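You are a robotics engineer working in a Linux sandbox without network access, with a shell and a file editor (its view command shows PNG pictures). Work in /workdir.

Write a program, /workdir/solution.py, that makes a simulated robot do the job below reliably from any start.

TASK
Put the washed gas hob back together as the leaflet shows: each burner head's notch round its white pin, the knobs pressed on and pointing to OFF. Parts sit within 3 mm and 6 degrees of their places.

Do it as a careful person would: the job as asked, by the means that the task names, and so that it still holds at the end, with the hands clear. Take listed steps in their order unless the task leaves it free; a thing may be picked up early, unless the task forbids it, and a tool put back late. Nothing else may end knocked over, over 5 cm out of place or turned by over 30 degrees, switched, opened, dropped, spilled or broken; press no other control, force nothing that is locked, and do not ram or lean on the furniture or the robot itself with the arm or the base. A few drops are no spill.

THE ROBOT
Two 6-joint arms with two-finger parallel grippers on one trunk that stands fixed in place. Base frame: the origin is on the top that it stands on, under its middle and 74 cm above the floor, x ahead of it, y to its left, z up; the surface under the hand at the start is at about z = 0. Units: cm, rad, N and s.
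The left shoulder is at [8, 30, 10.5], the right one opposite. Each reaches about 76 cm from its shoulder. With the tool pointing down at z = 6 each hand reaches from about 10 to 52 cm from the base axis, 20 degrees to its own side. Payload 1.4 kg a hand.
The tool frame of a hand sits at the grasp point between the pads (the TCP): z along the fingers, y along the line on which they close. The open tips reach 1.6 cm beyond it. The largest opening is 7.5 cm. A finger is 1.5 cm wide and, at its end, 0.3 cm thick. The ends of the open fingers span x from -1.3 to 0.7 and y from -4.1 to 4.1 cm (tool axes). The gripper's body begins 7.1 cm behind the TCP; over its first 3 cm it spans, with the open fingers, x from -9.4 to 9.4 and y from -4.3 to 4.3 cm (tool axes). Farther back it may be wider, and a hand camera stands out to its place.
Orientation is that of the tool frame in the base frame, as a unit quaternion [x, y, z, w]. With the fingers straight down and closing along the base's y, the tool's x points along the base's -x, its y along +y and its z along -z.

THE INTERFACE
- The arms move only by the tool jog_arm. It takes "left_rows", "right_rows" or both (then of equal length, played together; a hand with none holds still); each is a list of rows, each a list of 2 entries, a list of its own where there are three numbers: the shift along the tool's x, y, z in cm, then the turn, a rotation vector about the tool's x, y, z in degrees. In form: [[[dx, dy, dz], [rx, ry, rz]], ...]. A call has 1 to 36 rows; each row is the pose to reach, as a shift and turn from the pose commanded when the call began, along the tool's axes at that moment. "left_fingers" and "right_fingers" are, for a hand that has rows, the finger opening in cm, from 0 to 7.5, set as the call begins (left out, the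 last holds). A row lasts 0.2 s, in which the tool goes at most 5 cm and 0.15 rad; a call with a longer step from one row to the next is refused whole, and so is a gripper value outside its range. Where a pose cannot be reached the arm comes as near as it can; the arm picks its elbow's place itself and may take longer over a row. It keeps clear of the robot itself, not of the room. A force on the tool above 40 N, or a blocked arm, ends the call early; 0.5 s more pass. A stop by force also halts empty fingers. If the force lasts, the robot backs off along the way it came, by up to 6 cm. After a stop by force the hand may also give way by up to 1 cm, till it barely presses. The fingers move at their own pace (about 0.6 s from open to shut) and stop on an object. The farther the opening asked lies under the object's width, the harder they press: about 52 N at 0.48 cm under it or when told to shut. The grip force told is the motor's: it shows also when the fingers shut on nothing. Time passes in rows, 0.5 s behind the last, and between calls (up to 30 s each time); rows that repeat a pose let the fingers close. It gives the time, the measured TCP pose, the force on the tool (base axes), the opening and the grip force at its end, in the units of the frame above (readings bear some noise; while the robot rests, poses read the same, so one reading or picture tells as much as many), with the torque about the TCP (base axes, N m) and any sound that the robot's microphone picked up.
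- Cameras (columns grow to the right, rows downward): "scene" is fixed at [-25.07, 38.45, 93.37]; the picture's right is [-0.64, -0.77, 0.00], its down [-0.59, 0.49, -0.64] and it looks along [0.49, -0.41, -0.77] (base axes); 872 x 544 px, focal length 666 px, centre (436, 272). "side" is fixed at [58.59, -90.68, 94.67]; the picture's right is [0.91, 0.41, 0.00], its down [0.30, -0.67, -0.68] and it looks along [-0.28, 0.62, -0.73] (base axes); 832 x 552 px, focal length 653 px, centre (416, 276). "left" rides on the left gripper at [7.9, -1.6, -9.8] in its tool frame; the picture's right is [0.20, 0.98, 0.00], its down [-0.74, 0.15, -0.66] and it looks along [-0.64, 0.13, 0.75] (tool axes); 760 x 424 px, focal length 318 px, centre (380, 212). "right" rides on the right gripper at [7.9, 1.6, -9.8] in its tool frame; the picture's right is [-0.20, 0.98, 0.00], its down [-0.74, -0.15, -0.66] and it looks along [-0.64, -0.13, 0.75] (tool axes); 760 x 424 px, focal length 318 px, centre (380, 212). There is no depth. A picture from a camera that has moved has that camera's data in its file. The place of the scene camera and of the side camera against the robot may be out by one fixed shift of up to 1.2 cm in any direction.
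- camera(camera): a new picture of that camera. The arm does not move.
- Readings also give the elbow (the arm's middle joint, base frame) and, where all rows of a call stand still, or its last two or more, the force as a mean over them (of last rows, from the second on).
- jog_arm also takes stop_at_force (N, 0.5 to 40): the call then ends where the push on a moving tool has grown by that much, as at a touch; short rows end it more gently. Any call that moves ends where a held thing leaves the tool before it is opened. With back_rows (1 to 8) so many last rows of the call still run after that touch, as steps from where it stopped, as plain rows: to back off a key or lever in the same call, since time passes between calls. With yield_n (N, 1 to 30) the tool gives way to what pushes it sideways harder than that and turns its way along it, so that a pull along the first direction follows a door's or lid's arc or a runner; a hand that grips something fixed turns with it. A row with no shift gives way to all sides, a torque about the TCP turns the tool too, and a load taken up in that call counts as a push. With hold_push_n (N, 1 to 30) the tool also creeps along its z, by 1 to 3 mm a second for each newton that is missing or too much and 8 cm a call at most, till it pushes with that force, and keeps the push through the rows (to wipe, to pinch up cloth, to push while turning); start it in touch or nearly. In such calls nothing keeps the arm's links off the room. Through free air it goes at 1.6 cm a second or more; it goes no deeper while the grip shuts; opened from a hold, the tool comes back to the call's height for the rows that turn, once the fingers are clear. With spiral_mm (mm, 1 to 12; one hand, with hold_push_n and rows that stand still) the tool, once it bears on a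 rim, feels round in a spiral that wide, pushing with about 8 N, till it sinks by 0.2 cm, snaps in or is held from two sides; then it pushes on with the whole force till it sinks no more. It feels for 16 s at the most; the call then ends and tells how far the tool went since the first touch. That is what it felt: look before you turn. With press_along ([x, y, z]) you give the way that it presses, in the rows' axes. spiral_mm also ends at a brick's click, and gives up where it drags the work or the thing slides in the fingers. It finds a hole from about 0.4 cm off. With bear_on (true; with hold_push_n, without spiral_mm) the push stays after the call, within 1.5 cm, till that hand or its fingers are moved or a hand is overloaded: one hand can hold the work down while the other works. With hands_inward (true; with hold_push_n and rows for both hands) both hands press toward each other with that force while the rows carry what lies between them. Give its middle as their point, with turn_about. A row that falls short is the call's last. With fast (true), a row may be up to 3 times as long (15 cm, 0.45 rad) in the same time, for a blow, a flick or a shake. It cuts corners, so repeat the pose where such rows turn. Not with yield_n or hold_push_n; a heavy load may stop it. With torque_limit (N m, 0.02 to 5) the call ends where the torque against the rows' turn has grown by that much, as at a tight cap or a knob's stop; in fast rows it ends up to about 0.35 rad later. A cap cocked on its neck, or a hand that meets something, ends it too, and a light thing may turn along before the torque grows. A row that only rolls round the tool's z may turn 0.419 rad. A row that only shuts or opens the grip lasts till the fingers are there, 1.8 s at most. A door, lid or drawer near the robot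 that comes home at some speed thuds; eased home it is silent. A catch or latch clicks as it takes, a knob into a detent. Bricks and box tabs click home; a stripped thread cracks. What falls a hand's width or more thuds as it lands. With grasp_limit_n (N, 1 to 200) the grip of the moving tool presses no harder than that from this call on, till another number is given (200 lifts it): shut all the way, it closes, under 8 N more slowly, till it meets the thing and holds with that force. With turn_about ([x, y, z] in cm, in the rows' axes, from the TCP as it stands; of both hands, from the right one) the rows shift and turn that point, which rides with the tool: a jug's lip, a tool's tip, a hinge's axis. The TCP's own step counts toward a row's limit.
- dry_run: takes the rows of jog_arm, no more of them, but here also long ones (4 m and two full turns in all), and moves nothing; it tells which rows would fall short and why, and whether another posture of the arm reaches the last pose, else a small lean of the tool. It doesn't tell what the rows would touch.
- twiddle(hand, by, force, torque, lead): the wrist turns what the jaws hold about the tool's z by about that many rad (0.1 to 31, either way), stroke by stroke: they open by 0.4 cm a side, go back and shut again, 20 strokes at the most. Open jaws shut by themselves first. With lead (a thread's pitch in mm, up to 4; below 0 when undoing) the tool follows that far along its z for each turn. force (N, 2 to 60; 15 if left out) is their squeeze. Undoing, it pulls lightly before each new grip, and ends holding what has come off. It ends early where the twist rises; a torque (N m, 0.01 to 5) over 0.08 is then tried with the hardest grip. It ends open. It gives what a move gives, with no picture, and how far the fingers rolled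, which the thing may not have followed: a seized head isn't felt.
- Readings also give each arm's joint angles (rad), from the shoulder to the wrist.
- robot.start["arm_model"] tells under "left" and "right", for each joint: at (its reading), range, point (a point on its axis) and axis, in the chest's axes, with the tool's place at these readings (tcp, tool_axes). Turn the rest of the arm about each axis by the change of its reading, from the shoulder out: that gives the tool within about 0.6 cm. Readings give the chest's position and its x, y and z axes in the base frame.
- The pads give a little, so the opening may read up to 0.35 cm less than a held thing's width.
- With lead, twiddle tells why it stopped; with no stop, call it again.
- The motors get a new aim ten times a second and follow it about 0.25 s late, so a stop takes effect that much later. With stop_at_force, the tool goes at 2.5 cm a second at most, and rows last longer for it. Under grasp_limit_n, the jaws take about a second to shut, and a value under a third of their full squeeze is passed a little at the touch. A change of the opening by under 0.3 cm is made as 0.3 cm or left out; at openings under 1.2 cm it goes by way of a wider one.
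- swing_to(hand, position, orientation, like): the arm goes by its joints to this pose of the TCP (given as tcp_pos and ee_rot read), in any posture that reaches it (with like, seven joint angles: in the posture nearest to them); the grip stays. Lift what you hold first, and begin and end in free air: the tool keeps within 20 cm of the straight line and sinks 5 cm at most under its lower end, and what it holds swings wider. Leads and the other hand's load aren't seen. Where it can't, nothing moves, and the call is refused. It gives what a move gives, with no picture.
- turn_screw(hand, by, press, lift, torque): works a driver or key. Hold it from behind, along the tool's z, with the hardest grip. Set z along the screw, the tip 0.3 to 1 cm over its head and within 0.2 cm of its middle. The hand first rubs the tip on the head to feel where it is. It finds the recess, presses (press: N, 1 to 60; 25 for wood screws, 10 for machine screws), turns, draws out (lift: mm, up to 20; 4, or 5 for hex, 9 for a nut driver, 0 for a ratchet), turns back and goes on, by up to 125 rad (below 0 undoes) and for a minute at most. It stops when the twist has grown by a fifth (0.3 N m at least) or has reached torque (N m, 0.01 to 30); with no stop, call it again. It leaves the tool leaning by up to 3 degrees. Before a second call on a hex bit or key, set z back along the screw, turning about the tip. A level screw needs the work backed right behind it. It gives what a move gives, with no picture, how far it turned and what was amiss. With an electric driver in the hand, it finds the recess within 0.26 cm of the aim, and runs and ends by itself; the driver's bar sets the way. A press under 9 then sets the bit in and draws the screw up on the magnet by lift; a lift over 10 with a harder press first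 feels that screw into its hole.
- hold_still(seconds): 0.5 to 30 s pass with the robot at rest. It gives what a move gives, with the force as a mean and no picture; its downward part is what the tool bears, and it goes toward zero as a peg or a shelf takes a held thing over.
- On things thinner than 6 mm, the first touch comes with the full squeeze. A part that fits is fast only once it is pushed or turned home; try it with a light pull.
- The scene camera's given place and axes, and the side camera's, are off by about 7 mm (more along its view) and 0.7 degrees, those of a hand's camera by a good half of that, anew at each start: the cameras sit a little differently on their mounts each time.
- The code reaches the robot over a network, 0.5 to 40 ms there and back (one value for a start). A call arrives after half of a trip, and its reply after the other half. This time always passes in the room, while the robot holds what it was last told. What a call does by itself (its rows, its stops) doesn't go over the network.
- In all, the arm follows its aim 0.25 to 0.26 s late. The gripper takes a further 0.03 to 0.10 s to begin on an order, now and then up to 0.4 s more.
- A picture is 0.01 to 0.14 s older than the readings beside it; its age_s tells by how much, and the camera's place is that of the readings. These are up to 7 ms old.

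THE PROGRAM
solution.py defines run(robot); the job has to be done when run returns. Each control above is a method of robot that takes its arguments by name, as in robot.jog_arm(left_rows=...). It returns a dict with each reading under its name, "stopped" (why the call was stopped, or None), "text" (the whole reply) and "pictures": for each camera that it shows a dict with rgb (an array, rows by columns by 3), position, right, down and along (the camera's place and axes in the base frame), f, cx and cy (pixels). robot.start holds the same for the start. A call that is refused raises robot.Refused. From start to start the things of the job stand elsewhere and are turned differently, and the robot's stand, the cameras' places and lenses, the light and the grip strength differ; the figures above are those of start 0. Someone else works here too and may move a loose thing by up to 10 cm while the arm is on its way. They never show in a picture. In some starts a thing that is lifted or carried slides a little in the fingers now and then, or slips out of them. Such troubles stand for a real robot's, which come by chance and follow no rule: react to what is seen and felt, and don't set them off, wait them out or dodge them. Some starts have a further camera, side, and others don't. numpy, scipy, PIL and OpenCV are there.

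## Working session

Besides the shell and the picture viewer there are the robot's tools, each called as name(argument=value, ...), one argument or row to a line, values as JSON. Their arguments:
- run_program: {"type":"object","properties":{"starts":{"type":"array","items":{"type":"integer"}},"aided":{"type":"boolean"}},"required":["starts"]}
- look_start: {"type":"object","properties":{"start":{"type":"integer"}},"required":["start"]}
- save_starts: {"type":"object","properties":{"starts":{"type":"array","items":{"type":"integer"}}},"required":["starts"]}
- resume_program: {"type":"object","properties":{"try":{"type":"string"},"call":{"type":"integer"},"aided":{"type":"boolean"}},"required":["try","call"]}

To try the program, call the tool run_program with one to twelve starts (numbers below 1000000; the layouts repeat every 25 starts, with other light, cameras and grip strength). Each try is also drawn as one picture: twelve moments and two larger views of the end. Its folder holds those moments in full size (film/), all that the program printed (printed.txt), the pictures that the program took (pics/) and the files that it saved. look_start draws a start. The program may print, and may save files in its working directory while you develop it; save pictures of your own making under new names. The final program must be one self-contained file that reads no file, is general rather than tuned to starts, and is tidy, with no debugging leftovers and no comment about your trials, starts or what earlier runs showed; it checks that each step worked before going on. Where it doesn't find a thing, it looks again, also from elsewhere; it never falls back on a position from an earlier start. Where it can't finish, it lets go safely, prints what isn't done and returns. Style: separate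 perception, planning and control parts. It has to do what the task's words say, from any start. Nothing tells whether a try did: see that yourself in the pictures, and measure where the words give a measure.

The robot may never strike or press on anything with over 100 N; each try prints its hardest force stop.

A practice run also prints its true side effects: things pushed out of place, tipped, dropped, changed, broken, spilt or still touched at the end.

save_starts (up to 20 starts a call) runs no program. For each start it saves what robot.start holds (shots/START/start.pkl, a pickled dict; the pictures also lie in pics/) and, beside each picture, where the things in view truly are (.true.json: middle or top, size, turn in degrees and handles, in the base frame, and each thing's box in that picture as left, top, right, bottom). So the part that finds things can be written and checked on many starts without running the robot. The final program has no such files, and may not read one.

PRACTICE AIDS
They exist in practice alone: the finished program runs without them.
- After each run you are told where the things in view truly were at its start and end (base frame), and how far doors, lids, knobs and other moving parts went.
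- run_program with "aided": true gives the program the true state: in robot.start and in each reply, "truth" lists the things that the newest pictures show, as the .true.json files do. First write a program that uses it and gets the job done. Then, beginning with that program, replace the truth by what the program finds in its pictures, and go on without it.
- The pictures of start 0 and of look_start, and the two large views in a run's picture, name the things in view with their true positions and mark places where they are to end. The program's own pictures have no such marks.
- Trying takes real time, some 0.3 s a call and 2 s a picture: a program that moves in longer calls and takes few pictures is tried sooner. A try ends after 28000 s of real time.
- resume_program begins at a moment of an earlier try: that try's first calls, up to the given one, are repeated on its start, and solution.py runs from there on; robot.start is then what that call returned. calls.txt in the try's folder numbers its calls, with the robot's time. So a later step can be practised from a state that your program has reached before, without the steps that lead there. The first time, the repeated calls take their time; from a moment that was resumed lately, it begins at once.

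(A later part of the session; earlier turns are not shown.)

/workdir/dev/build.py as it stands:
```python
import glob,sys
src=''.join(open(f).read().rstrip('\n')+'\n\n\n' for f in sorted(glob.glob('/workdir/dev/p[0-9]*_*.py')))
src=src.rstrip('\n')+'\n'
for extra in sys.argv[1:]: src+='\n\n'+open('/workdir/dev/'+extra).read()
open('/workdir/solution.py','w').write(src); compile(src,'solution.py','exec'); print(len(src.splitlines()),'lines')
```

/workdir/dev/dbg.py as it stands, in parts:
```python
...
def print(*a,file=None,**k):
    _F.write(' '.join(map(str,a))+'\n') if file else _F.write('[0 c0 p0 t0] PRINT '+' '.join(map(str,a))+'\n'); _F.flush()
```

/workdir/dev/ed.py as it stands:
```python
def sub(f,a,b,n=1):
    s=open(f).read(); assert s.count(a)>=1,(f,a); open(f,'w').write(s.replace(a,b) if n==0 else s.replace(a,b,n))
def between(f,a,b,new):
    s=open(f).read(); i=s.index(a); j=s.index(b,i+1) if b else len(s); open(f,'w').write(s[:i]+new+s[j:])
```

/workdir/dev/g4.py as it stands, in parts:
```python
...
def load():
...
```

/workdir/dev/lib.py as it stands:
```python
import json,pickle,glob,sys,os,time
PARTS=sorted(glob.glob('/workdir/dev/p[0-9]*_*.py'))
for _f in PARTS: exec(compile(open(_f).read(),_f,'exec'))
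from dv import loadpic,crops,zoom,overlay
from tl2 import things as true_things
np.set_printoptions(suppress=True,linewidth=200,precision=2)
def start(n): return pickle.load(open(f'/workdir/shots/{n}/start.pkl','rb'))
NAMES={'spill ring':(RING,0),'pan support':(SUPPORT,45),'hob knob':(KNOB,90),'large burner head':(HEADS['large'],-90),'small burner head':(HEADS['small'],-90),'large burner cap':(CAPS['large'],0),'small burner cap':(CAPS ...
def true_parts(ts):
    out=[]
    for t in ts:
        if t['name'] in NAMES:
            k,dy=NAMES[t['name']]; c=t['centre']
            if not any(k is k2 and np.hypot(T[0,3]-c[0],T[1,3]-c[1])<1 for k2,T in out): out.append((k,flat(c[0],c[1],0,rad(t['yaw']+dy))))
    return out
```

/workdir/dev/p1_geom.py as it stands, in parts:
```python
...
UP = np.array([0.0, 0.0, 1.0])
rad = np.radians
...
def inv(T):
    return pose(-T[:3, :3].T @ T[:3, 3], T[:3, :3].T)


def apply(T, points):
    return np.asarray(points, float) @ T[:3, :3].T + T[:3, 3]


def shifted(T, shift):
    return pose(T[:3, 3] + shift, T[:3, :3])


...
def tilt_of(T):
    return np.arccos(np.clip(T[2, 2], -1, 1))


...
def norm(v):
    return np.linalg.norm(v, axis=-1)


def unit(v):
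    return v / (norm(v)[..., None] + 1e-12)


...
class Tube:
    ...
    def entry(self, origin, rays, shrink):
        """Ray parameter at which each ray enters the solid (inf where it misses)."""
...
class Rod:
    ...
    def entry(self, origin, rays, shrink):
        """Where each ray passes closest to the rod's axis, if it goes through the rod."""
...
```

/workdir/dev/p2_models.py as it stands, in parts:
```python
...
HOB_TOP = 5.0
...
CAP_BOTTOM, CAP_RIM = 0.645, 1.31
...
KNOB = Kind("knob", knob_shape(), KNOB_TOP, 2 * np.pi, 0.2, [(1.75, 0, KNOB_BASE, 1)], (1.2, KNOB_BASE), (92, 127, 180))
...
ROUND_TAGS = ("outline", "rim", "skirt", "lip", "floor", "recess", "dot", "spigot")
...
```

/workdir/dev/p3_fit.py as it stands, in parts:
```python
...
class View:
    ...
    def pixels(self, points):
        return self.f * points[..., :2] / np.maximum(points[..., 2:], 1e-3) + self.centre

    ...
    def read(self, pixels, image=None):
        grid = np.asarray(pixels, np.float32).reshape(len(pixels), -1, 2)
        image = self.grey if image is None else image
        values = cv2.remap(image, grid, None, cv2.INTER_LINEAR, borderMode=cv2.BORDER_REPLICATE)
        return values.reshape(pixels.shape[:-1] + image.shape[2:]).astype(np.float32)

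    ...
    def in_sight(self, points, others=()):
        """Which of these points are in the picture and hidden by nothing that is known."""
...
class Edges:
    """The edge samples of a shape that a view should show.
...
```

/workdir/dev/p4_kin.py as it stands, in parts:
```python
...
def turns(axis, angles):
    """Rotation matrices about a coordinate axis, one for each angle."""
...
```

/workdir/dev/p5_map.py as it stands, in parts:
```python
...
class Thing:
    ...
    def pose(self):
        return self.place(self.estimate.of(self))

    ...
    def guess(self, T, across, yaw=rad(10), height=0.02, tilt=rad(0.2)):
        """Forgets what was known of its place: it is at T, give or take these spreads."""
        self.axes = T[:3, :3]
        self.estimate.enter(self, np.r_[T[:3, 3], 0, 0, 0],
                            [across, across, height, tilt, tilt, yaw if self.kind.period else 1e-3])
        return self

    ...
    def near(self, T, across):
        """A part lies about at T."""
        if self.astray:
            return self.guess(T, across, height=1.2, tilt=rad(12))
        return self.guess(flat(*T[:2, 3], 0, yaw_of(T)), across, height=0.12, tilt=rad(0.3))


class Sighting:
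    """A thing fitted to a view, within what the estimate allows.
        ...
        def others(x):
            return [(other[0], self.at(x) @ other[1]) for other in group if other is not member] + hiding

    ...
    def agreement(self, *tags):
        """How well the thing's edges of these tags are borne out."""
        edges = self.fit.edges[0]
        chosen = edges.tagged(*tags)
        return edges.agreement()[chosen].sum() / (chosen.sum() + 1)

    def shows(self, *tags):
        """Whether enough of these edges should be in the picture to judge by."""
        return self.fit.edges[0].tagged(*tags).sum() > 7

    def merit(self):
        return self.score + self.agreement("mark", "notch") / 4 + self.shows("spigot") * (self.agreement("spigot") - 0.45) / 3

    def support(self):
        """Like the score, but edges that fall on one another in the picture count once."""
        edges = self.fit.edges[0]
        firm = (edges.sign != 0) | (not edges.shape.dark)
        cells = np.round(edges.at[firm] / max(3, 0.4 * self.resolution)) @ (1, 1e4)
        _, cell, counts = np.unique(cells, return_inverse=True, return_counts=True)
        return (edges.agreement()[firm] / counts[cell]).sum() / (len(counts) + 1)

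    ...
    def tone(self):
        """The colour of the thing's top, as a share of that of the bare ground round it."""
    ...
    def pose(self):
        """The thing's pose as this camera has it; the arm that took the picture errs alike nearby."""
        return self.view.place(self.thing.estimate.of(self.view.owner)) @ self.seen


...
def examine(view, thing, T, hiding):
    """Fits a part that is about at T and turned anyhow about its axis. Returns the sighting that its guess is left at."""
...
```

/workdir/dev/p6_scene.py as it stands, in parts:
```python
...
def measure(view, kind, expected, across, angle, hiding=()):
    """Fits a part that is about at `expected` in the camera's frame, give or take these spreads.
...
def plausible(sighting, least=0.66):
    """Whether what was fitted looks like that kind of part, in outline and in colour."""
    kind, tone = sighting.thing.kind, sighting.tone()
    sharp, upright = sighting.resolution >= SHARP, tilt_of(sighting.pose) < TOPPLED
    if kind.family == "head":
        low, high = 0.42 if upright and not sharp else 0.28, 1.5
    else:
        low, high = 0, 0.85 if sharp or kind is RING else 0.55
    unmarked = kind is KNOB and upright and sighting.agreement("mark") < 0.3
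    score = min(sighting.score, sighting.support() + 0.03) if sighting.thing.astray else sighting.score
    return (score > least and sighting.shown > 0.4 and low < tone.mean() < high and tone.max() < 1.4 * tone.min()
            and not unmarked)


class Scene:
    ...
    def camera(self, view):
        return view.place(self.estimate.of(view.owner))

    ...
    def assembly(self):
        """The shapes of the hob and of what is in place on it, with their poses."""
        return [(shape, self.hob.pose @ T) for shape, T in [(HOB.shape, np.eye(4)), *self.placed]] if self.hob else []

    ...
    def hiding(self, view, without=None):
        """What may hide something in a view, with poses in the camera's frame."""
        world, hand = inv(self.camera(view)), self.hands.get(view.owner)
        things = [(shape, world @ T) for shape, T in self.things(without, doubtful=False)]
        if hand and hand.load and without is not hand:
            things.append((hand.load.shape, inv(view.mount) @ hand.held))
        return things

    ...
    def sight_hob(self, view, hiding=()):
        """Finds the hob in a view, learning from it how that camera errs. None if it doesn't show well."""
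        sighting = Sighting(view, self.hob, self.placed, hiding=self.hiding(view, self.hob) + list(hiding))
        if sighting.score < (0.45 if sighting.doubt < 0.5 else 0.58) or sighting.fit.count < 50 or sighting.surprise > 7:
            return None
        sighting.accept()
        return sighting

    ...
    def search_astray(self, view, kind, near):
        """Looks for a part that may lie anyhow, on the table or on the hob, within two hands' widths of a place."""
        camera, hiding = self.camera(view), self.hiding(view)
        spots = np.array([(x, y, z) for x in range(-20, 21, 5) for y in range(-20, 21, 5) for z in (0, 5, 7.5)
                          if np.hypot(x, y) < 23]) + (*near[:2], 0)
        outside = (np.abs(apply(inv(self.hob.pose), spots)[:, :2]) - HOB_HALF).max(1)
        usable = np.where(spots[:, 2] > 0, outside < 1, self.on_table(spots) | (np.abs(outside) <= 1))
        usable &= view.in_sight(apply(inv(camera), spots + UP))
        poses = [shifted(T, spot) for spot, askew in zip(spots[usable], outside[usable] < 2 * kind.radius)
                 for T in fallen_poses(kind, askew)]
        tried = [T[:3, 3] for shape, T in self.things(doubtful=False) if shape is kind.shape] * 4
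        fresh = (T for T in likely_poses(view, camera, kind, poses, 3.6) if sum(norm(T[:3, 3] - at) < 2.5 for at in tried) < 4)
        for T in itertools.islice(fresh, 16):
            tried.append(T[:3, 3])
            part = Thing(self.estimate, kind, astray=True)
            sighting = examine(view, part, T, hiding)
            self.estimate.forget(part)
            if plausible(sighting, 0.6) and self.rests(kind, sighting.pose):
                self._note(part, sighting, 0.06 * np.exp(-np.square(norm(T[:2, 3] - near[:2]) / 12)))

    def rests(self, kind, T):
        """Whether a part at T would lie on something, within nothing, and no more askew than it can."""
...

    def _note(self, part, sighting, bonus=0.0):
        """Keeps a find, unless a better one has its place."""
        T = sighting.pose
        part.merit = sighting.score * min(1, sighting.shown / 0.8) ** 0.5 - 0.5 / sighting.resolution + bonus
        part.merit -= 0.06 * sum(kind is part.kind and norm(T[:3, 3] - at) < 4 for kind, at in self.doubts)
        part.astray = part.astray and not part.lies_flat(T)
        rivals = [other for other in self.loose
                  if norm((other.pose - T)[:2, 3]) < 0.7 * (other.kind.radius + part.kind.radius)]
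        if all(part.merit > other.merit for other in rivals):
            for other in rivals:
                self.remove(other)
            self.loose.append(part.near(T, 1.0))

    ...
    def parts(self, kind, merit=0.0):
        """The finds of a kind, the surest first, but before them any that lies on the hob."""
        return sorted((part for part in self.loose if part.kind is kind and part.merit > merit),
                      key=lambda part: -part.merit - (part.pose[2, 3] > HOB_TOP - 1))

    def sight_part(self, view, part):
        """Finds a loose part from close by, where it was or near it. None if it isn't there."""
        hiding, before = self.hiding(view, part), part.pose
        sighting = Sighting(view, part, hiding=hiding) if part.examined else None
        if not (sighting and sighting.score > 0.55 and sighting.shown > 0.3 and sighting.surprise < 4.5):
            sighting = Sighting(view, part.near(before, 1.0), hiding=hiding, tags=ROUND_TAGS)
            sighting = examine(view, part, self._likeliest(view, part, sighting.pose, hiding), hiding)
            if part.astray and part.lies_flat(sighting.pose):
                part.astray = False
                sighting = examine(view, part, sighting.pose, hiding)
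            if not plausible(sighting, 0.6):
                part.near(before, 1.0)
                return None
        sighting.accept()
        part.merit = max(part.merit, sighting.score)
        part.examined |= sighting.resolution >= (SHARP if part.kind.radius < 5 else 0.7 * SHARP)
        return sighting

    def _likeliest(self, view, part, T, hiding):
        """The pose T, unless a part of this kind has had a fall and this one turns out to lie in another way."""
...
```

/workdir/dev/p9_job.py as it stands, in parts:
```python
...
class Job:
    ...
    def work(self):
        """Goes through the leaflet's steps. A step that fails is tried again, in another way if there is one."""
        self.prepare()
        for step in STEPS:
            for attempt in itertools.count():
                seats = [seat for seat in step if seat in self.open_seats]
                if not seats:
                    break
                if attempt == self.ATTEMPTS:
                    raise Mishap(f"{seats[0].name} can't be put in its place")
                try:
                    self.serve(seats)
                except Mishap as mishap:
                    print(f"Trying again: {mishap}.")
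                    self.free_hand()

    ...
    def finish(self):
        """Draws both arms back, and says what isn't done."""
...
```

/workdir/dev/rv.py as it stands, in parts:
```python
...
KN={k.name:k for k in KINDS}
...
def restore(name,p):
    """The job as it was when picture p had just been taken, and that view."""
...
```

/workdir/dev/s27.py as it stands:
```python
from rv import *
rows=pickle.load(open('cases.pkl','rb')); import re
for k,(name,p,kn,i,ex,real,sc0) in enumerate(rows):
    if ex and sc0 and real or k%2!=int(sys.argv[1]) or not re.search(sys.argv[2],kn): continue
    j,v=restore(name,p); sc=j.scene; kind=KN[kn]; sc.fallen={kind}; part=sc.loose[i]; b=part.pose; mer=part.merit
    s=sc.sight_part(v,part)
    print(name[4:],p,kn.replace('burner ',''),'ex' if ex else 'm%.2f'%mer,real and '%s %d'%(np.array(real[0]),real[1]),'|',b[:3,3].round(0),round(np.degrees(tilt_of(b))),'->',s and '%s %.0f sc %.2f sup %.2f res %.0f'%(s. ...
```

View /tmp/a.png

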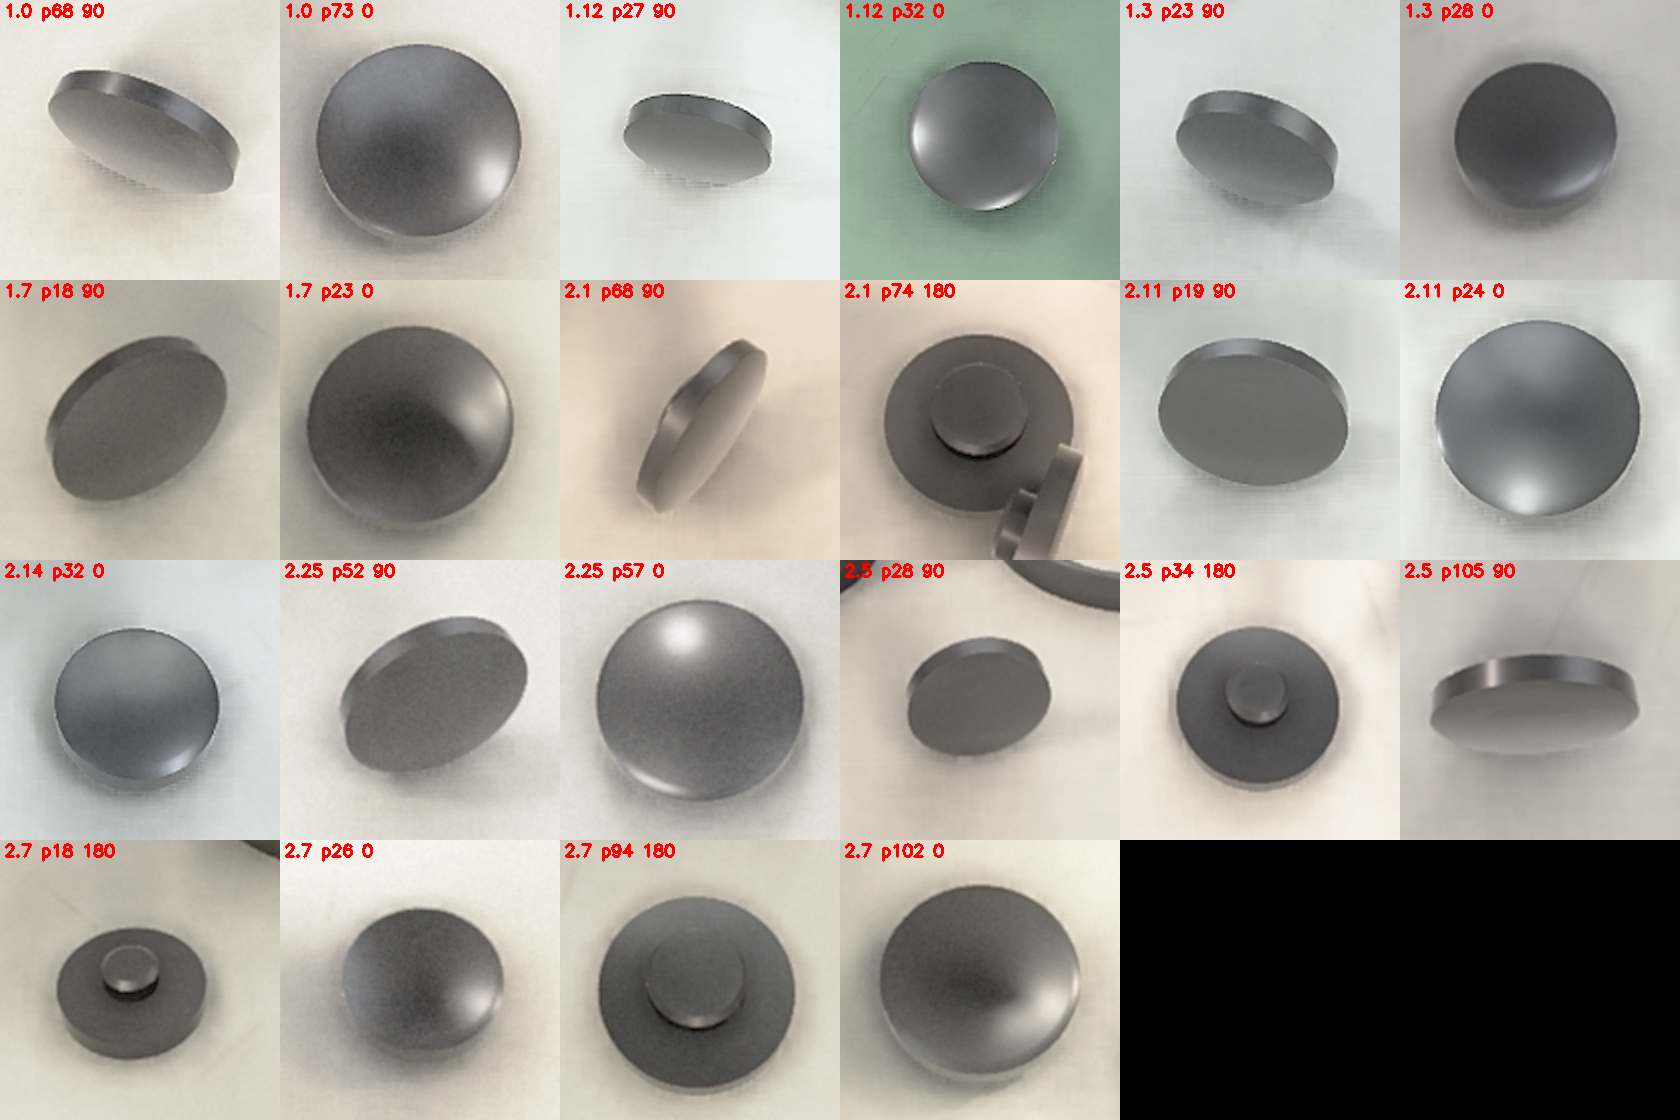

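```bash
cd /workdir/dev; cat > s29.py <<'E'
from rv import *
import re
def relief(s):
    kind=s.thing.kind; v=s.view
    g=np.stack(np.meshgrid(*[np.arange(-1,1.01,0.06)]*2,[0.]),-1).reshape(-1,3); g=g[norm(g)<1]*(kind.radius-0.9)+kind.waist
    P=apply(s.seen,g); P=P[v.in_sight(P,s.targets[0].others(s.fit.x))]
    L=np.log(v.grey+20); d=cv2.GaussianBlur(L,(0,0),0.8)-cv2.GaussianBlur(L,(0,0),2)
    x=v.read(v.pixels(P),d)
    return -np.quantile(x,0.01), np.quantile(x,0.99)
rows=[r for r in pickle.load(open('cases.pkl','rb')) if 'cap' in r[2] and r[5] and not r[4]]
for name,p,kn,i,ex,real,sc0 in rows:
    j,v=restore(name,p); sc=j.scene; kind=KN[kn]; sc.fallen={kind}; part=sc.loose[i]; hid=sc.hiding(v,part)
    s=Sighting(v,part.near(part.pose,1.0),hiding=hid,tags=ROUND_TAGS)
    s=examine(v,part,sc._likeliest(v,part,s.pose,hid),hid)
    eye=inv(s.seen)[:3,3]
    print(name,p,kn,real[1],'fit %.0f'%np.degrees(tilt_of(s.pose)),'sc %.2f sup %.2f'%(s.score,s.support()),'eye %.2f'%(eye[2]/norm(eye)),'relief %.3f %.3f'%relief(s),'spig %.2f'%s.agreement('spigot'),'tone',s.tone(),flush=True)
E
./py s29.py
```

```text
021_start0 68 large burner cap 90 fit 90 sc 0.85 sup 0.66 eye 0.40 relief 0.076 0.038 spig 0.00 tone [0.41 0.4  0.4 ]
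021_start0 73 large burner cap 0 fit 1 sc 0.94 sup 0.95 eye 0.92 relief 0.028 0.024 spig 0.00 tone [0.31 0.3  0.34]
021_start12 27 small burner cap 90 fit 90 sc 0.85 sup 0.69 eye 0.45 relief 0.034 0.015 spig 0.00 tone [0.37 0.37 0.36]
021_start12 32 small burner cap 0 fit 2 sc 0.82 sup 0.74 eye 0.95 relief 0.014 0.010 spig 0.00 tone [0.54 0.42 0.53]
021_start3 23 small burner cap 90 fit 90 sc 0.85 sup 0.66 eye 0.48 relief 0.050 0.012 spig 0.00 tone [0.31 0.3  0.31]
021_start3 28 small burner cap 0 fit 1 sc 0.96 sup 0.96 eye 0.87 relief 0.020 0.011 spig 0.00 tone [0.2  0.2  0.21]
021_start7 18 large burner cap 90 fit 91 sc 0.95 sup 0.94 eye 0.63 relief 0.020 0.018 spig 0.00 tone [0.28 0.28 0.28]
021_start7 23 large burner cap 0 fit 1 sc 0.95 sup 0.96 eye 0.92 relief 0.052 0.035 spig 0.00 tone [0.2 0.2 0.2]
022_start1 68 large burner cap 90 fit 90 sc 0.77 sup 0.61 eye -0.22 relief 0.072 0.016 spig 0.20 tone [0.32 0.32 0.34]
022_start1 74 large burner cap 180 fit 0 sc 0.90 sup 0.88 eye 0.91 relief 0.229 0.177 spig 0.00 tone [0.2  0.2  0.22]
022_start11 19 large burner cap 90 fit 90 sc 0.96 sup 0.94 eye 0.66 relief 0.010 0.011 spig 0.00 tone [0.28 0.28 0.29]
022_start11 24 large burner cap 0 fit 0 sc 0.92 sup 0.93 eye 0.93 relief 0.013 0.010 spig 0.00 tone [0.31 0.31 0.33]
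022_start14 32 small burner cap 0 fit 0 sc 0.96 sup 0.95 eye 0.87 relief 0.020 0.016 spig 0.00 tone [0.31 0.31 0.33]
022_start25 52 large burner cap 90 fit 90 sc 0.94 sup 0.92 eye 0.61 relief 0.027 0.025 spig 0.00 tone [0.27 0.27 0.27]
022_start25 57 large burner cap 0 fit 1 sc 0.95 sup 0.96 eye 0.93 relief 0.030 0.034 spig 0.00 tone [0.3  0.29 0.31]
022_start5 28 small burner cap 90 fit 90 sc 0.95 sup 0.93 eye 0.69 relief 0.013 0.013 spig 0.00 tone [0.27 0.27 0.28]
022_start5 34 small burner cap 180 fit 0 sc 0.96 sup 0.97 eye 0.93 relief 0.211 0.157 spig 0.00 tone [0.18 0.18 0.2 ]
022_start5 105 large burner cap 90 fit 90 sc 0.79 sup 0.50 eye 0.36 relief 0.086 0.036 spig 0.00 tone [0.43 0.42 0.43]
022_start7 18 small burner cap 180 fit 179 sc 0.94 sup 0.90 eye -0.73 relief 0.252 0.265 spig 0.80 tone [0.22 0.22 0.23]
022_start7 26 small burner cap 0 fit 0 sc 0.88 sup 0.87 eye 0.86 relief 0.045 0.032 spig 0.00 tone [0.21 0.21 0.22]
022_start7 94 large burner cap 180 fit 179 sc 0.92 sup 0.79 eye -0.91 relief 0.208 0.128 spig 0.65 tone [0.23 0.24 0.27]
022_start7 102 large burner cap 0 fit 0 sc 0.94 sup 0.93 eye 0.91 relief 0.037 0.024 spig 0.00 tone [0.24 0.24 0.26]
```

```bash
cd /workdir/dev; mkdir -p bak/v5; cp p*_*.py bak/v5/; cat > /tmp/e.py <<'E'
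from ed import *
sub('p5_map.py','''        if self.astray:
            return self.guess(T, across, height=1.2, tilt=rad(12))
''','''        if self.astray:
            lowest = apply(T, self.shape.samples[:, :3])[:, 2].min()
            if lowest < 0.6:
                return self.guess(shifted(T, -lowest * UP), across, height=0.35, tilt=rad(12))
            return self.guess(T, across, height=1.2, tilt=rad(12))
''')
sub('p5_map.py','''        return self.score + self.agreement("mark", "notch") / 4 + self.shows("spigot") * (self.agreement("spigot") - 0.45) / 3
''','''        merit = self.score + self.agreement("mark", "notch") / 4 + self.shows("spigot") * (self.agreement("spigot") - 0.45) / 3
        facing = unit(inv(self.seen)[:3, 3])[2]
        if self.thing.kind.family == "cap" and abs(facing) > 0.2:
            merit -= 0.3 * (self.is_smooth(CAP_RIM if facing > 0 else CAP_BOTTOM) != (facing > 0))
        return merit

    def is_smooth(self, z):
        """Whether the thing's face at this height shows no dark line, such as a spigot casts."""
        around = turns(2, rad(range(0, 360, 6)))[:, 0]
        points = apply(self.seen, np.concatenate([r * around for r in np.arange(0.2, self.thing.kind.radius - 0.9, 0.1)]) + z * UP)
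        points = points[self.view.in_sight(points, self.targets[0].others(self.fit.x))]
        level = np.log(self.view.grey + 20)
        dip = cv2.GaussianBlur(level, (0, 0), 2) - cv2.GaussianBlur(level, (0, 0), 0.8)
        return not len(points) or np.quantile(self.view.read(self.view.pixels(points), dip), 0.99) < 0.125
''')
sub('p6_scene.py','''            if plausible(sighting, 0.6) and self.rests(kind, sighting.pose):
''','''            if plausible(sighting, 0.6) and self.rests(kind, sighting.pose) and self.is_opaque(sighting):
''')
sub('p6_scene.py','''    def _note(self''','''    def is_opaque(self, sighting):
        """Whether the edges of the hob, and of what is in place on it, are gone where a find would hide them."""
        view, agreement = sighting.view, []
        things = [(shape, inv(self.camera(view)) @ T) for shape, T in self.assembly()]
        for shape, seen in things:
            edges = Edges(view, shape, seen, [other for other in things if other[1] is not seen]).measure(2)
            hidden = sighting.thing.shape.entry(sighting.seen, np.zeros(3), apply(seen, edges.points), 0.25) < 1.02
            agreement += edges.agreement()[hidden].tolist()
        return sum(agreement) < 0.4 * (len(agreement) + 6)

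    def _note(self''')
sub('p6_scene.py','''        """The finds of a kind, the surest first, but before them any that lies on the hob."""
''','''        """The finds of a kind, the surest first, but before them any big one that lies on the hob."""
''')
sub('p6_scene.py','''(part.pose[2, 3] > HOB_TOP - 1))''','''(kind.radius > 5 and part.pose[2, 3] > HOB_TOP - 1))''')
sub('p6_scene.py','''            if not plausible(sighting, 0.6):
                part.near''','''            if not plausible(sighting, 0.6) or part.astray and not self.is_opaque(sighting):
                part.near''')
sub('p6_scene.py','''        hiding, before = self.hiding(view, part), part.pose
''','''        if part.astray and not part.examined:
            self.sight_hob(view)
        hiding, before = self.hiding(view, part), part.pose
''')
sub('p6_scene.py','''    score = min(sighting.score, sighting.support() + 0.03) if sighting.thing.astray else sighting.score
''','''    mirroring = kind.family == "cap" and sharp and not upright
    score = min(sighting.score, sighting.support() + (0.15 if mirroring else 0.03)) if sighting.thing.astray else sighting.score
''')
sub('p9_job.py','''    except Mishap as mishap:
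        print(f"Giving up: {mishap}.")
    job.finish()''','''    except (Mishap, robot.Refused, ArithmeticError, LookupError, ValueError) as trouble:
        print(f"Giving up: {trouble}.")
    job.finish()''')
E
./py /tmp/e.py;  (./py s27.py 0 . > /tmp/o0.txt &  ./py s27.py 1 . > /tmp/o1.txt; wait); cat /tmp/o0.txt /tmp/o1.txt | sort | cut -c1-150
```

```text
start0 24 knob m0.82 [48.7  4.4  1.5] 0 | [49.  4.  0.] 0 -> [49.4  4.4  0.1] 0 sc 0.92 sup 0.94 res 16
start0 25 knob m0.70 [ 15.8 -49.4   1.3] 126 | [ 16. -50.   3.] 132 -> [ 16.2 -50.5   2.3] 127 sc 0.90 sup 0.93 res 17
start0 30 knob m0.78 [ 27.1 -56.7   1.3] 126 | [ 28. -56.   2.] 97 -> [ 27.6 -56.    2.4] 125 sc 0.87 sup 0.93 res 17
start0 35 knob m0.76 [ 26.4 -56.2   1.3] 126 | [ 27. -56.   2.] 97 -> [ 26.9 -55.5   2.3] 125 sc 0.88 sup 0.93 res 17
start0 40 knob m0.80 [ 26.7 -56.4   1.3] 126 | [ 28. -56.   2.] 96 -> [ 27.5 -55.6   2.4] 125 sc 0.88 sup 0.93 res 17
start0 45 knob m0.79 [ 26.4 -56.7   1.3] 126 | [ 27. -56.   2.] 96 -> [ 27.1 -55.9   2.4] 125 sc 0.88 sup 0.90 res 17
start0 68 large cap m0.80 [25.1 24.2  2.9] 90 | [27. 24.  3.] 90 -> [26.9 24.4  2.7] 90 sc 0.85 sup 0.66 res 16
start0 73 large cap m0.89 [34.1 36.2  0.8] 0 | [35. 36.  0.] 0 -> [35.2 36.1 -0. ] 0 sc 0.94 sup 0.93 res 17
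start0 81 small head m0.81 [ 15.7 -48.7   2.2] 90 | [ 17. -50.   2.] 91 -> [ 17.3 -50.4   2.3] 91 sc 0.89 sup 0.90 res 17
start0 86 small head m0.76 [ 12.4 -49.3   1.4] 36 | [ 13. -49.   0.] 36 -> [ 13.7 -49.    0.5] 35 sc 0.86 sup 0.87 res 17
start0 91 small head m0.85 [15.9 -0.1  1.3] 0 | [17. -0.  0.] 0 -> [17.  -0.2 -0. ] 0 sc 0.86 sup 0.88 res 17
start1 18 small head m0.77 [ 22.5 -48.6   1.3] 180 | [ 22. -49.   2.] 179 -> [ 22.4 -48.7   2.5] 180 sc 0.74 sup 0.75 res 16
start1 23 small head m0.89 [ 25.  -55.8   1.4] 36 | [ 24. -56.   0.] 37 -> [ 24.1 -56.4   0.4] 36 sc 0.84 sup 0.85 res 17
start1 29 small head m0.83 [ 26.1 -53.7   1.3] 0 | [ 26. -54.   0.] 0 -> [ 25.9 -54.    0.1] 0 sc 0.85 sup 0.85 res 16
start1 36 knob m0.85 [ 30.2 -46.5   1.6] 99 | [ 29. -47.   2.] 99 -> [ 28.9 -46.8   1.8] 99 sc 0.87 sup 0.88 res 17
start1 41 knob m0.84 [ 19.7 -58.5   1.5] 0 | [ 20. -58.   0.] 0 -> [ 19.6 -58.6  -0. ] 0 sc 0.91 sup 0.94 res 17
start1 42 knob m0.82 [ 17.6 -17.3   1.5] 0 | [ 17. -17.   0.] 0 -> [ 17.8 -17.4  -0. ] 0 sc 0.89 sup 0.92 res 17
start1 49 large head m0.82 [17.3  1.9  1.3] 0 | [18.  2.  0.] 0 -> [17.9  1.9 -0. ] 0 sc 0.88 sup 0.90 res 16
start1 60 small cap m0.64 False | [38. -9.  6.] 9 -> None
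start1 68 large cap m0.92 [25.8 21.2  2.9] 90 | [26. 21.  3.] 90 -> None
start1 74 large cap m0.95 [25.5  9.3  0.8] 180 | [26.  9.  0.] 0 -> [25.8  9.1  1.3] 180 sc 0.82 sup 0.49 res 17
start11 19 large cap m0.96 [19.8  8.5  2.9] 90 | [21.  9.  3.] 90 -> [21.2  8.7  2.9] 90 sc 0.96 sup 0.94 res 15
start11 24 large cap m0.90 [16.4 -0.6  0.8] 0 | [17. -0.  0.] 0 -> [16.9 -0.2  0.1] 0 sc 0.92 sup 0.93 res 17
start11 32 small head m0.87 [19.9 10.8  2.2] 90 | [20. 10.  2.] 90 -> [20.5 10.   2.2] 90 sc 0.87 sup 0.86 res 16
start11 37 small head m0.88 [13.3  8.7  1.3] 0 | [14.  9.  0.] 0 -> [13.8  9.   0. ] 0 sc 0.89 sup 0.86 res 16
start12 27 small cap m0.87 [20.3 12.   2.3] 90 | [19. 12.  2.] 91 -> [21.1 12.2  2.2] 90 sc 0.86 sup 0.70 res 15
start12 32 small cap m0.79 [13.2 61.1  0.8] 0 | [13. 62.  2.] 173 -> [13.4 61.4  0.1] 0 sc 0.83 sup 0.73 res 15
start12 41 small head m0.82 [ 30.  -55.3   2.2] 90 | [ 30. -57.   2.] 90 -> [ 30.1 -56.7   2.3] 90 sc 0.83 sup 0.87 res 17
start12 47 small head m0.85 [ 21.5 -51.4   1.4] 36 | [ 20. -51.   1.] 36 -> [ 20.4 -51.4   0.5] 36 sc 0.89 sup 0.90 res 17
start12 53 small head m0.87 [ 14.6 -57.1   1.3] 0 | [ 14. -57.   0.] 0 -> [ 14.1 -57.2   0.1] 0 sc 0.92 sup 0.93 res 18
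start12 65 knob m0.74 [ 40.4 -46.5   1.5] 0 | [ 41. -46.   0.] 0 -> [ 40.  -46.7   0. ] 0 sc 0.88 sup 0.92 res 18
start12 66 knob m0.70 [13.6  1.9  1.7] 90 | [14.  2.  2.] 97 -> [14.2  3.3  1.7] 89 sc 0.87 sup 0.88 res 17
start12 73 knob m0.81 [19.3  9.   1.5] 0 | [19.  9.  0.] 0 -> [19.4  9.   0. ] 0 sc 0.88 sup 0.91 res 17
start12 74 knob m0.70 False | [56. 50.  0.] 0 -> None
start12 75 knob m0.70 False | [18. 21.  3.] 117 -> None
start14 32 small cap m0.91 [18.6  7.9  0.8] 0 | [19.  8.  0.] 0 -> [18.6  7.9 -0. ] 0 sc 0.96 sup 0.95 res 17
start14 39 knob m0.93 [ 34.9 -53.8   1.8] 87 | [ 36. -54.   2.] 86 -> [ 36.2 -53.8   1.6] 87 sc 0.89 sup 0.91 res 17
start14 44 knob m0.89 [ 18.7 -60.5   1.5] 0 | [ 18. -61.   0.] 0 -> [ 18.5 -60.6  -0. ] 0 sc 0.90 sup 0.94 res 17
start14 45 knob m0.76 [ 38.5 -51.4   1.5] 0 | [ 38. -52.   0.] 0 -> [ 38.3 -51.2   0. ] 0 sc 0.94 sup 0.96 res 18
start14 53 large head m0.74 [20.8 18.6  1.3] 180 | [21. 19.  2.] 177 -> [20.7 18.4  2.6] 177 sc 0.71 sup 0.74 res 18
start14 58 large head m0.83 [26.  29.5  1.3] 0 | [26. 29.  0.] 0 -> [25.8 29.4  0.1] 0 sc 0.84 sup 0.85 res 16
start25 23 large head m0.68 [ 9.7 11.2  1.3] 0 | [10. 11.  0.] 0 -> [ 9.9 10.9 -0. ] 0 sc 0.85 sup 0.89 res 15
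start25 38 small head m0.85 [12.1 -5.9  1.3] 0 | [12. -6.  0.] 0 -> [12.5 -6.  -0.1] 0 sc 0.84 sup 0.86 res 17
start25 52 large cap m0.80 [28.8 24.4  2.9] 90 | [30. 25.  3.] 90 -> [30.3 24.6  2.8] 90 sc 0.94 sup 0.92 res 16
start25 57 large cap m0.91 [35.3 25.9  0.8] 0 | [36. 26.  0.] 0 -> [36.  25.5  0. ] 0 sc 0.94 sup 0.96 res 17
start3 23 small cap m0.82 [23.9  8.9  2.3] 90 | [24.  9.  2.] 81 -> [23.9  9.3  2.2] 90 sc 0.85 sup 0.66 res 17
start3 28 small cap m0.88 [ 14.1 -57.5   0.8] 0 | [ 14. -57.   0.] 0 -> [ 13.8 -57.4  -0. ] 0 sc 0.96 sup 0.96 res 17
start3 36 knob m0.88 [ 8.4 -2.7  1.5] 0 | [ 8. -3.  0.] 0 -> [ 7.8 -2.7  0. ] 0 sc 0.92 sup 0.93 res 17
start3 37 knob m0.79 [  7.3 -43.4   1.5] 0 | [  6. -43.   0.] 0 -> [  6.9 -43.2   0. ] 0 sc 0.90 sup 0.92 res 16
start3 38 knob m0.70 False | [46.  8.  0.] 0 -> None
start3 47 small head m0.75 [17.2  7.3  1.4] 36 | [17.  7.  0.] 37 -> [16.6  6.8  0.4] 36 sc 0.84 sup 0.86 res 17
start3 53 small head m0.77 [26.7  8.7  1.3] 0 | [26.  9.  0.] 0 -> [26.2  8.9  0.1] 0 sc 0.86 sup 0.87 res 17
start5 104 large cap m0.57 False | [ 35. -17.   8.] 178 -> None
start5 105 large cap m0.97 [ 13.8 -11.8   2.9] 90 | [ 15. -11.   3.] 90 -> [ 14.8 -11.4   2.7] 90 sc 0.79 sup 0.50 res 17
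start5 106 large cap m0.73 False | [ 24. -12.   1.] 30 -> None
start5 107 large cap m0.70 False | [ 24. -16.   1.] 31 -> None
start5 108 large cap m0.84 False | [ 41. -16.   5.] 4 -> None
start5 115 small head m0.69 False | [ 27. -91.   0.] 0 -> None
start5 119 small head m0.51 False | [ 23. -60.   4.] 81 -> None
start5 120 small head m0.75 [ 18.8 -65.1   1.3] 180 | [ 19. -65.   3.] 177 -> [ 19.  -65.2   2.6] 177 sc 0.69 sup 0.65 res 16
start5 127 small head m0.79 [ 24.1 -51.8   1.3] 180 | [ 24. -52.   2.] 178 -> [ 24.6 -51.7   2.5] 178 sc 0.65 sup 0.65 res 17
start5 136 small head m0.76 [ 19.3 -52.6   2.2] 90 | [ 18. -53.   2.] 90 -> [ 18.4 -52.9   2.2] 90 sc 0.63 sup 0.69 res 17
start5 28 small cap m0.93 [34.9  9.   2.3] 90 | [34.  9.  2.] 90 -> [36.   9.   2.1] 90 sc 0.95 sup 0.93 res 15
start5 34 small cap m0.93 [19.9  1.6  0.8] 180 | [20.  2.  0.] 0 -> [20.2  1.6  1.4] 179 sc 0.91 sup 0.78 res 18
start5 44 knob m0.66 False | [ 40. -14.   8.] 144 -> None
start5 45 knob ex False | [ 42. -17.   7.] 150 -> [ 41.8 -16.9   7.3] 150 sc 0.60 sup 0.62 res 21
start5 46 knob ex False | [ 42. -17.   7.] 150 -> None
start5 51 knob m0.67 False | [ 41. -17.   9.] 175 -> None
start5 52 knob ex False | [ 41. -18.   9.] 175 -> None
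start5 58 knob m0.58 False | [ 42. -18.   7.] 130 -> None
start5 59 knob ex False | [ 42. -17.   7.] 149 -> [ 42.  -17.    7.2] 149 sc 0.62 sup 0.67 res 21
start5 60 knob ex False | [ 42. -17.   7.] 150 -> None
start5 66 knob m0.57 False | [ 37. -19.  11.] 110 -> None
start5 67 knob ex False | [ 37. -19.  11.] 100 -> None
start5 73 knob m0.51 False | [ 39. -18.  10.] 125 -> None
start5 74 knob ex False | [ 37. -18.  10.] 107 -> None
start5 80 knob m0.52 False | [ 41. -16.   8.] 132 -> [ 41.2 -15.9   7.2] 123 sc 0.71 sup 0.68 res 17
start5 81 knob ex False | [ 41. -16.   7.] 123 -> None
start5 89 large head m0.81 [21.9 16.9  2.8] 90 | [23. 18.  3.] 90 -> [23.2 17.9  2.9] 90 sc 0.88 sup 0.91 res 17
start5 96 large head m0.85 [31.6  2.6  1.3] 0 | [32.  3.  0.] 0 -> [32.   2.6 -0. ] 0 sc 0.88 sup 0.90 res 16
start7 102 large cap m0.73 [ 20.3 -55.5   0.8] 0 | [ 20. -56.   0.] 0 -> [ 19.7 -55.6   0. ] 0 sc 0.94 sup 0.93 res 16
start7 18 large cap m0.83 [14.9  3.5  2.9] 90 | [15.  4.  3.] 90 -> [14.6  4.2  3. ] 91 sc 0.95 sup 0.95 res 16
start7 18 small cap m0.88 [22.2  0.6  0.8] 180 | [22.  1.  0.] 0 -> [21.6  0.7  1.4] 179 sc 0.94 sup 0.90 res 16
start7 23 large cap m0.91 [ 17.7 -57.7   0.8] 0 | [ 17. -58.   0.] 0 -> [ 17.2 -57.8   0.1] 0 sc 0.95 sup 0.96 res 17
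start7 26 small cap m0.79 [20.2  8.6  0.8] 0 | [20.  8.  0.] 0 -> [19.9  8.5 -0.1] 0 sc 0.88 sup 0.87 res 17
start7 32 small head m0.68 False | [ 26. -83.   1.] 8 -> None
start7 34 small head m0.72 False | [ 21. -67.   5.] 91 -> None
start7 35 small head m0.82 [ 16.  -61.5   1.4] 36 | [ 16. -63.   0.] 46 -> [ 15.8 -62.4   0.4] 38 sc 0.85 sup 0.87 res 17
start7 40 small head m0.82 [ 14.1 -51.    1.3] 0 | [ 14. -51.   0.] 0 -> [ 13.8 -51.    0. ] 0 sc 0.81 sup 0.83 res 17
start7 46 small head m0.65 False | [26. 20.  3.] 91 -> None
start7 49 large head m0.73 [10.7 -4.3  1.3] 180 | [10. -5.  2.] 179 -> [10.1 -4.6  2.8] 162 sc 0.65 sup 0.57 res 17
start7 50 large head m0.70 False | [36. -8.  4.] 91 -> None
start7 55 large head m0.73 [10.7 -4.3  1.3] 180 | [10. -4.  3.] 179 -> [10.5 -4.4  2.4] 178 sc 0.72 sup 0.72 res 16
start7 56 large head ex False | [11. -4.  2.] 178 -> None
start7 57 large head m0.67 False | [25. 34.  0.] 0 -> None
start7 60 large head m0.73 [10.7  3.2  1.3] 180 | [10.  3.  2.] 180 -> [10.5  3.1  2.5] 180 sc 0.73 sup 0.71 res 16
start7 65 large head m0.80 [7.9 6.3 1.3] 180 | [8. 6. 2.] 180 -> [7.7 6.2 2.6] 180 sc 0.71 sup 0.71 res 16
start7 67 small head m0.63 [15.5  9.8  2.2] 90 | [15.  9.  2.] 92 -> [15.2  8.5  2. ] 89 sc 0.66 sup 0.69 res 17
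start7 78 knob m0.77 [10.8 -8.   1.8] 87 | [10. -7.  1.] 85 -> [ 9.6 -7.   1.8] 86 sc 0.82 sup 0.86 res 18
start7 84 knob ex [10.3 -8.4  1.7] 93 | [ 9. -7.  2.] 86 -> None
start7 85 small head m0.55 False | [ 21. -10.   4.] 40 -> None
start7 86 knob m0.77 [ 6.5 14.4  1.5] 0 | [ 6. 14.  0.] 0 -> [ 6.4 14.4  0. ] 0 sc 0.89 sup 0.92 res 16
start7 94 large cap m0.91 [ 14.3 -15.8   0.8] 180 | [ 14. -16.   0.] 0 -> [ 14.  -16.    1.3] 179 sc 0.92 sup 0.79 res 17
```

```bash
cd /workdir/dev; cat > /tmp/e.py <<'E'
from ed import *
sub('p6_scene.py','''            if not plausible(sighting, 0.6) or part.astray and not self.is_opaque(sighting):
''','''            least = 0.74 if part.astray and part.kind is KNOB else 0.6
            if not plausible(sighting, least) or part.astray and not self.is_opaque(sighting):
''')
E
./py /tmp/e.py; python3 build.py dbg.py
```

```text
2536 lines
```

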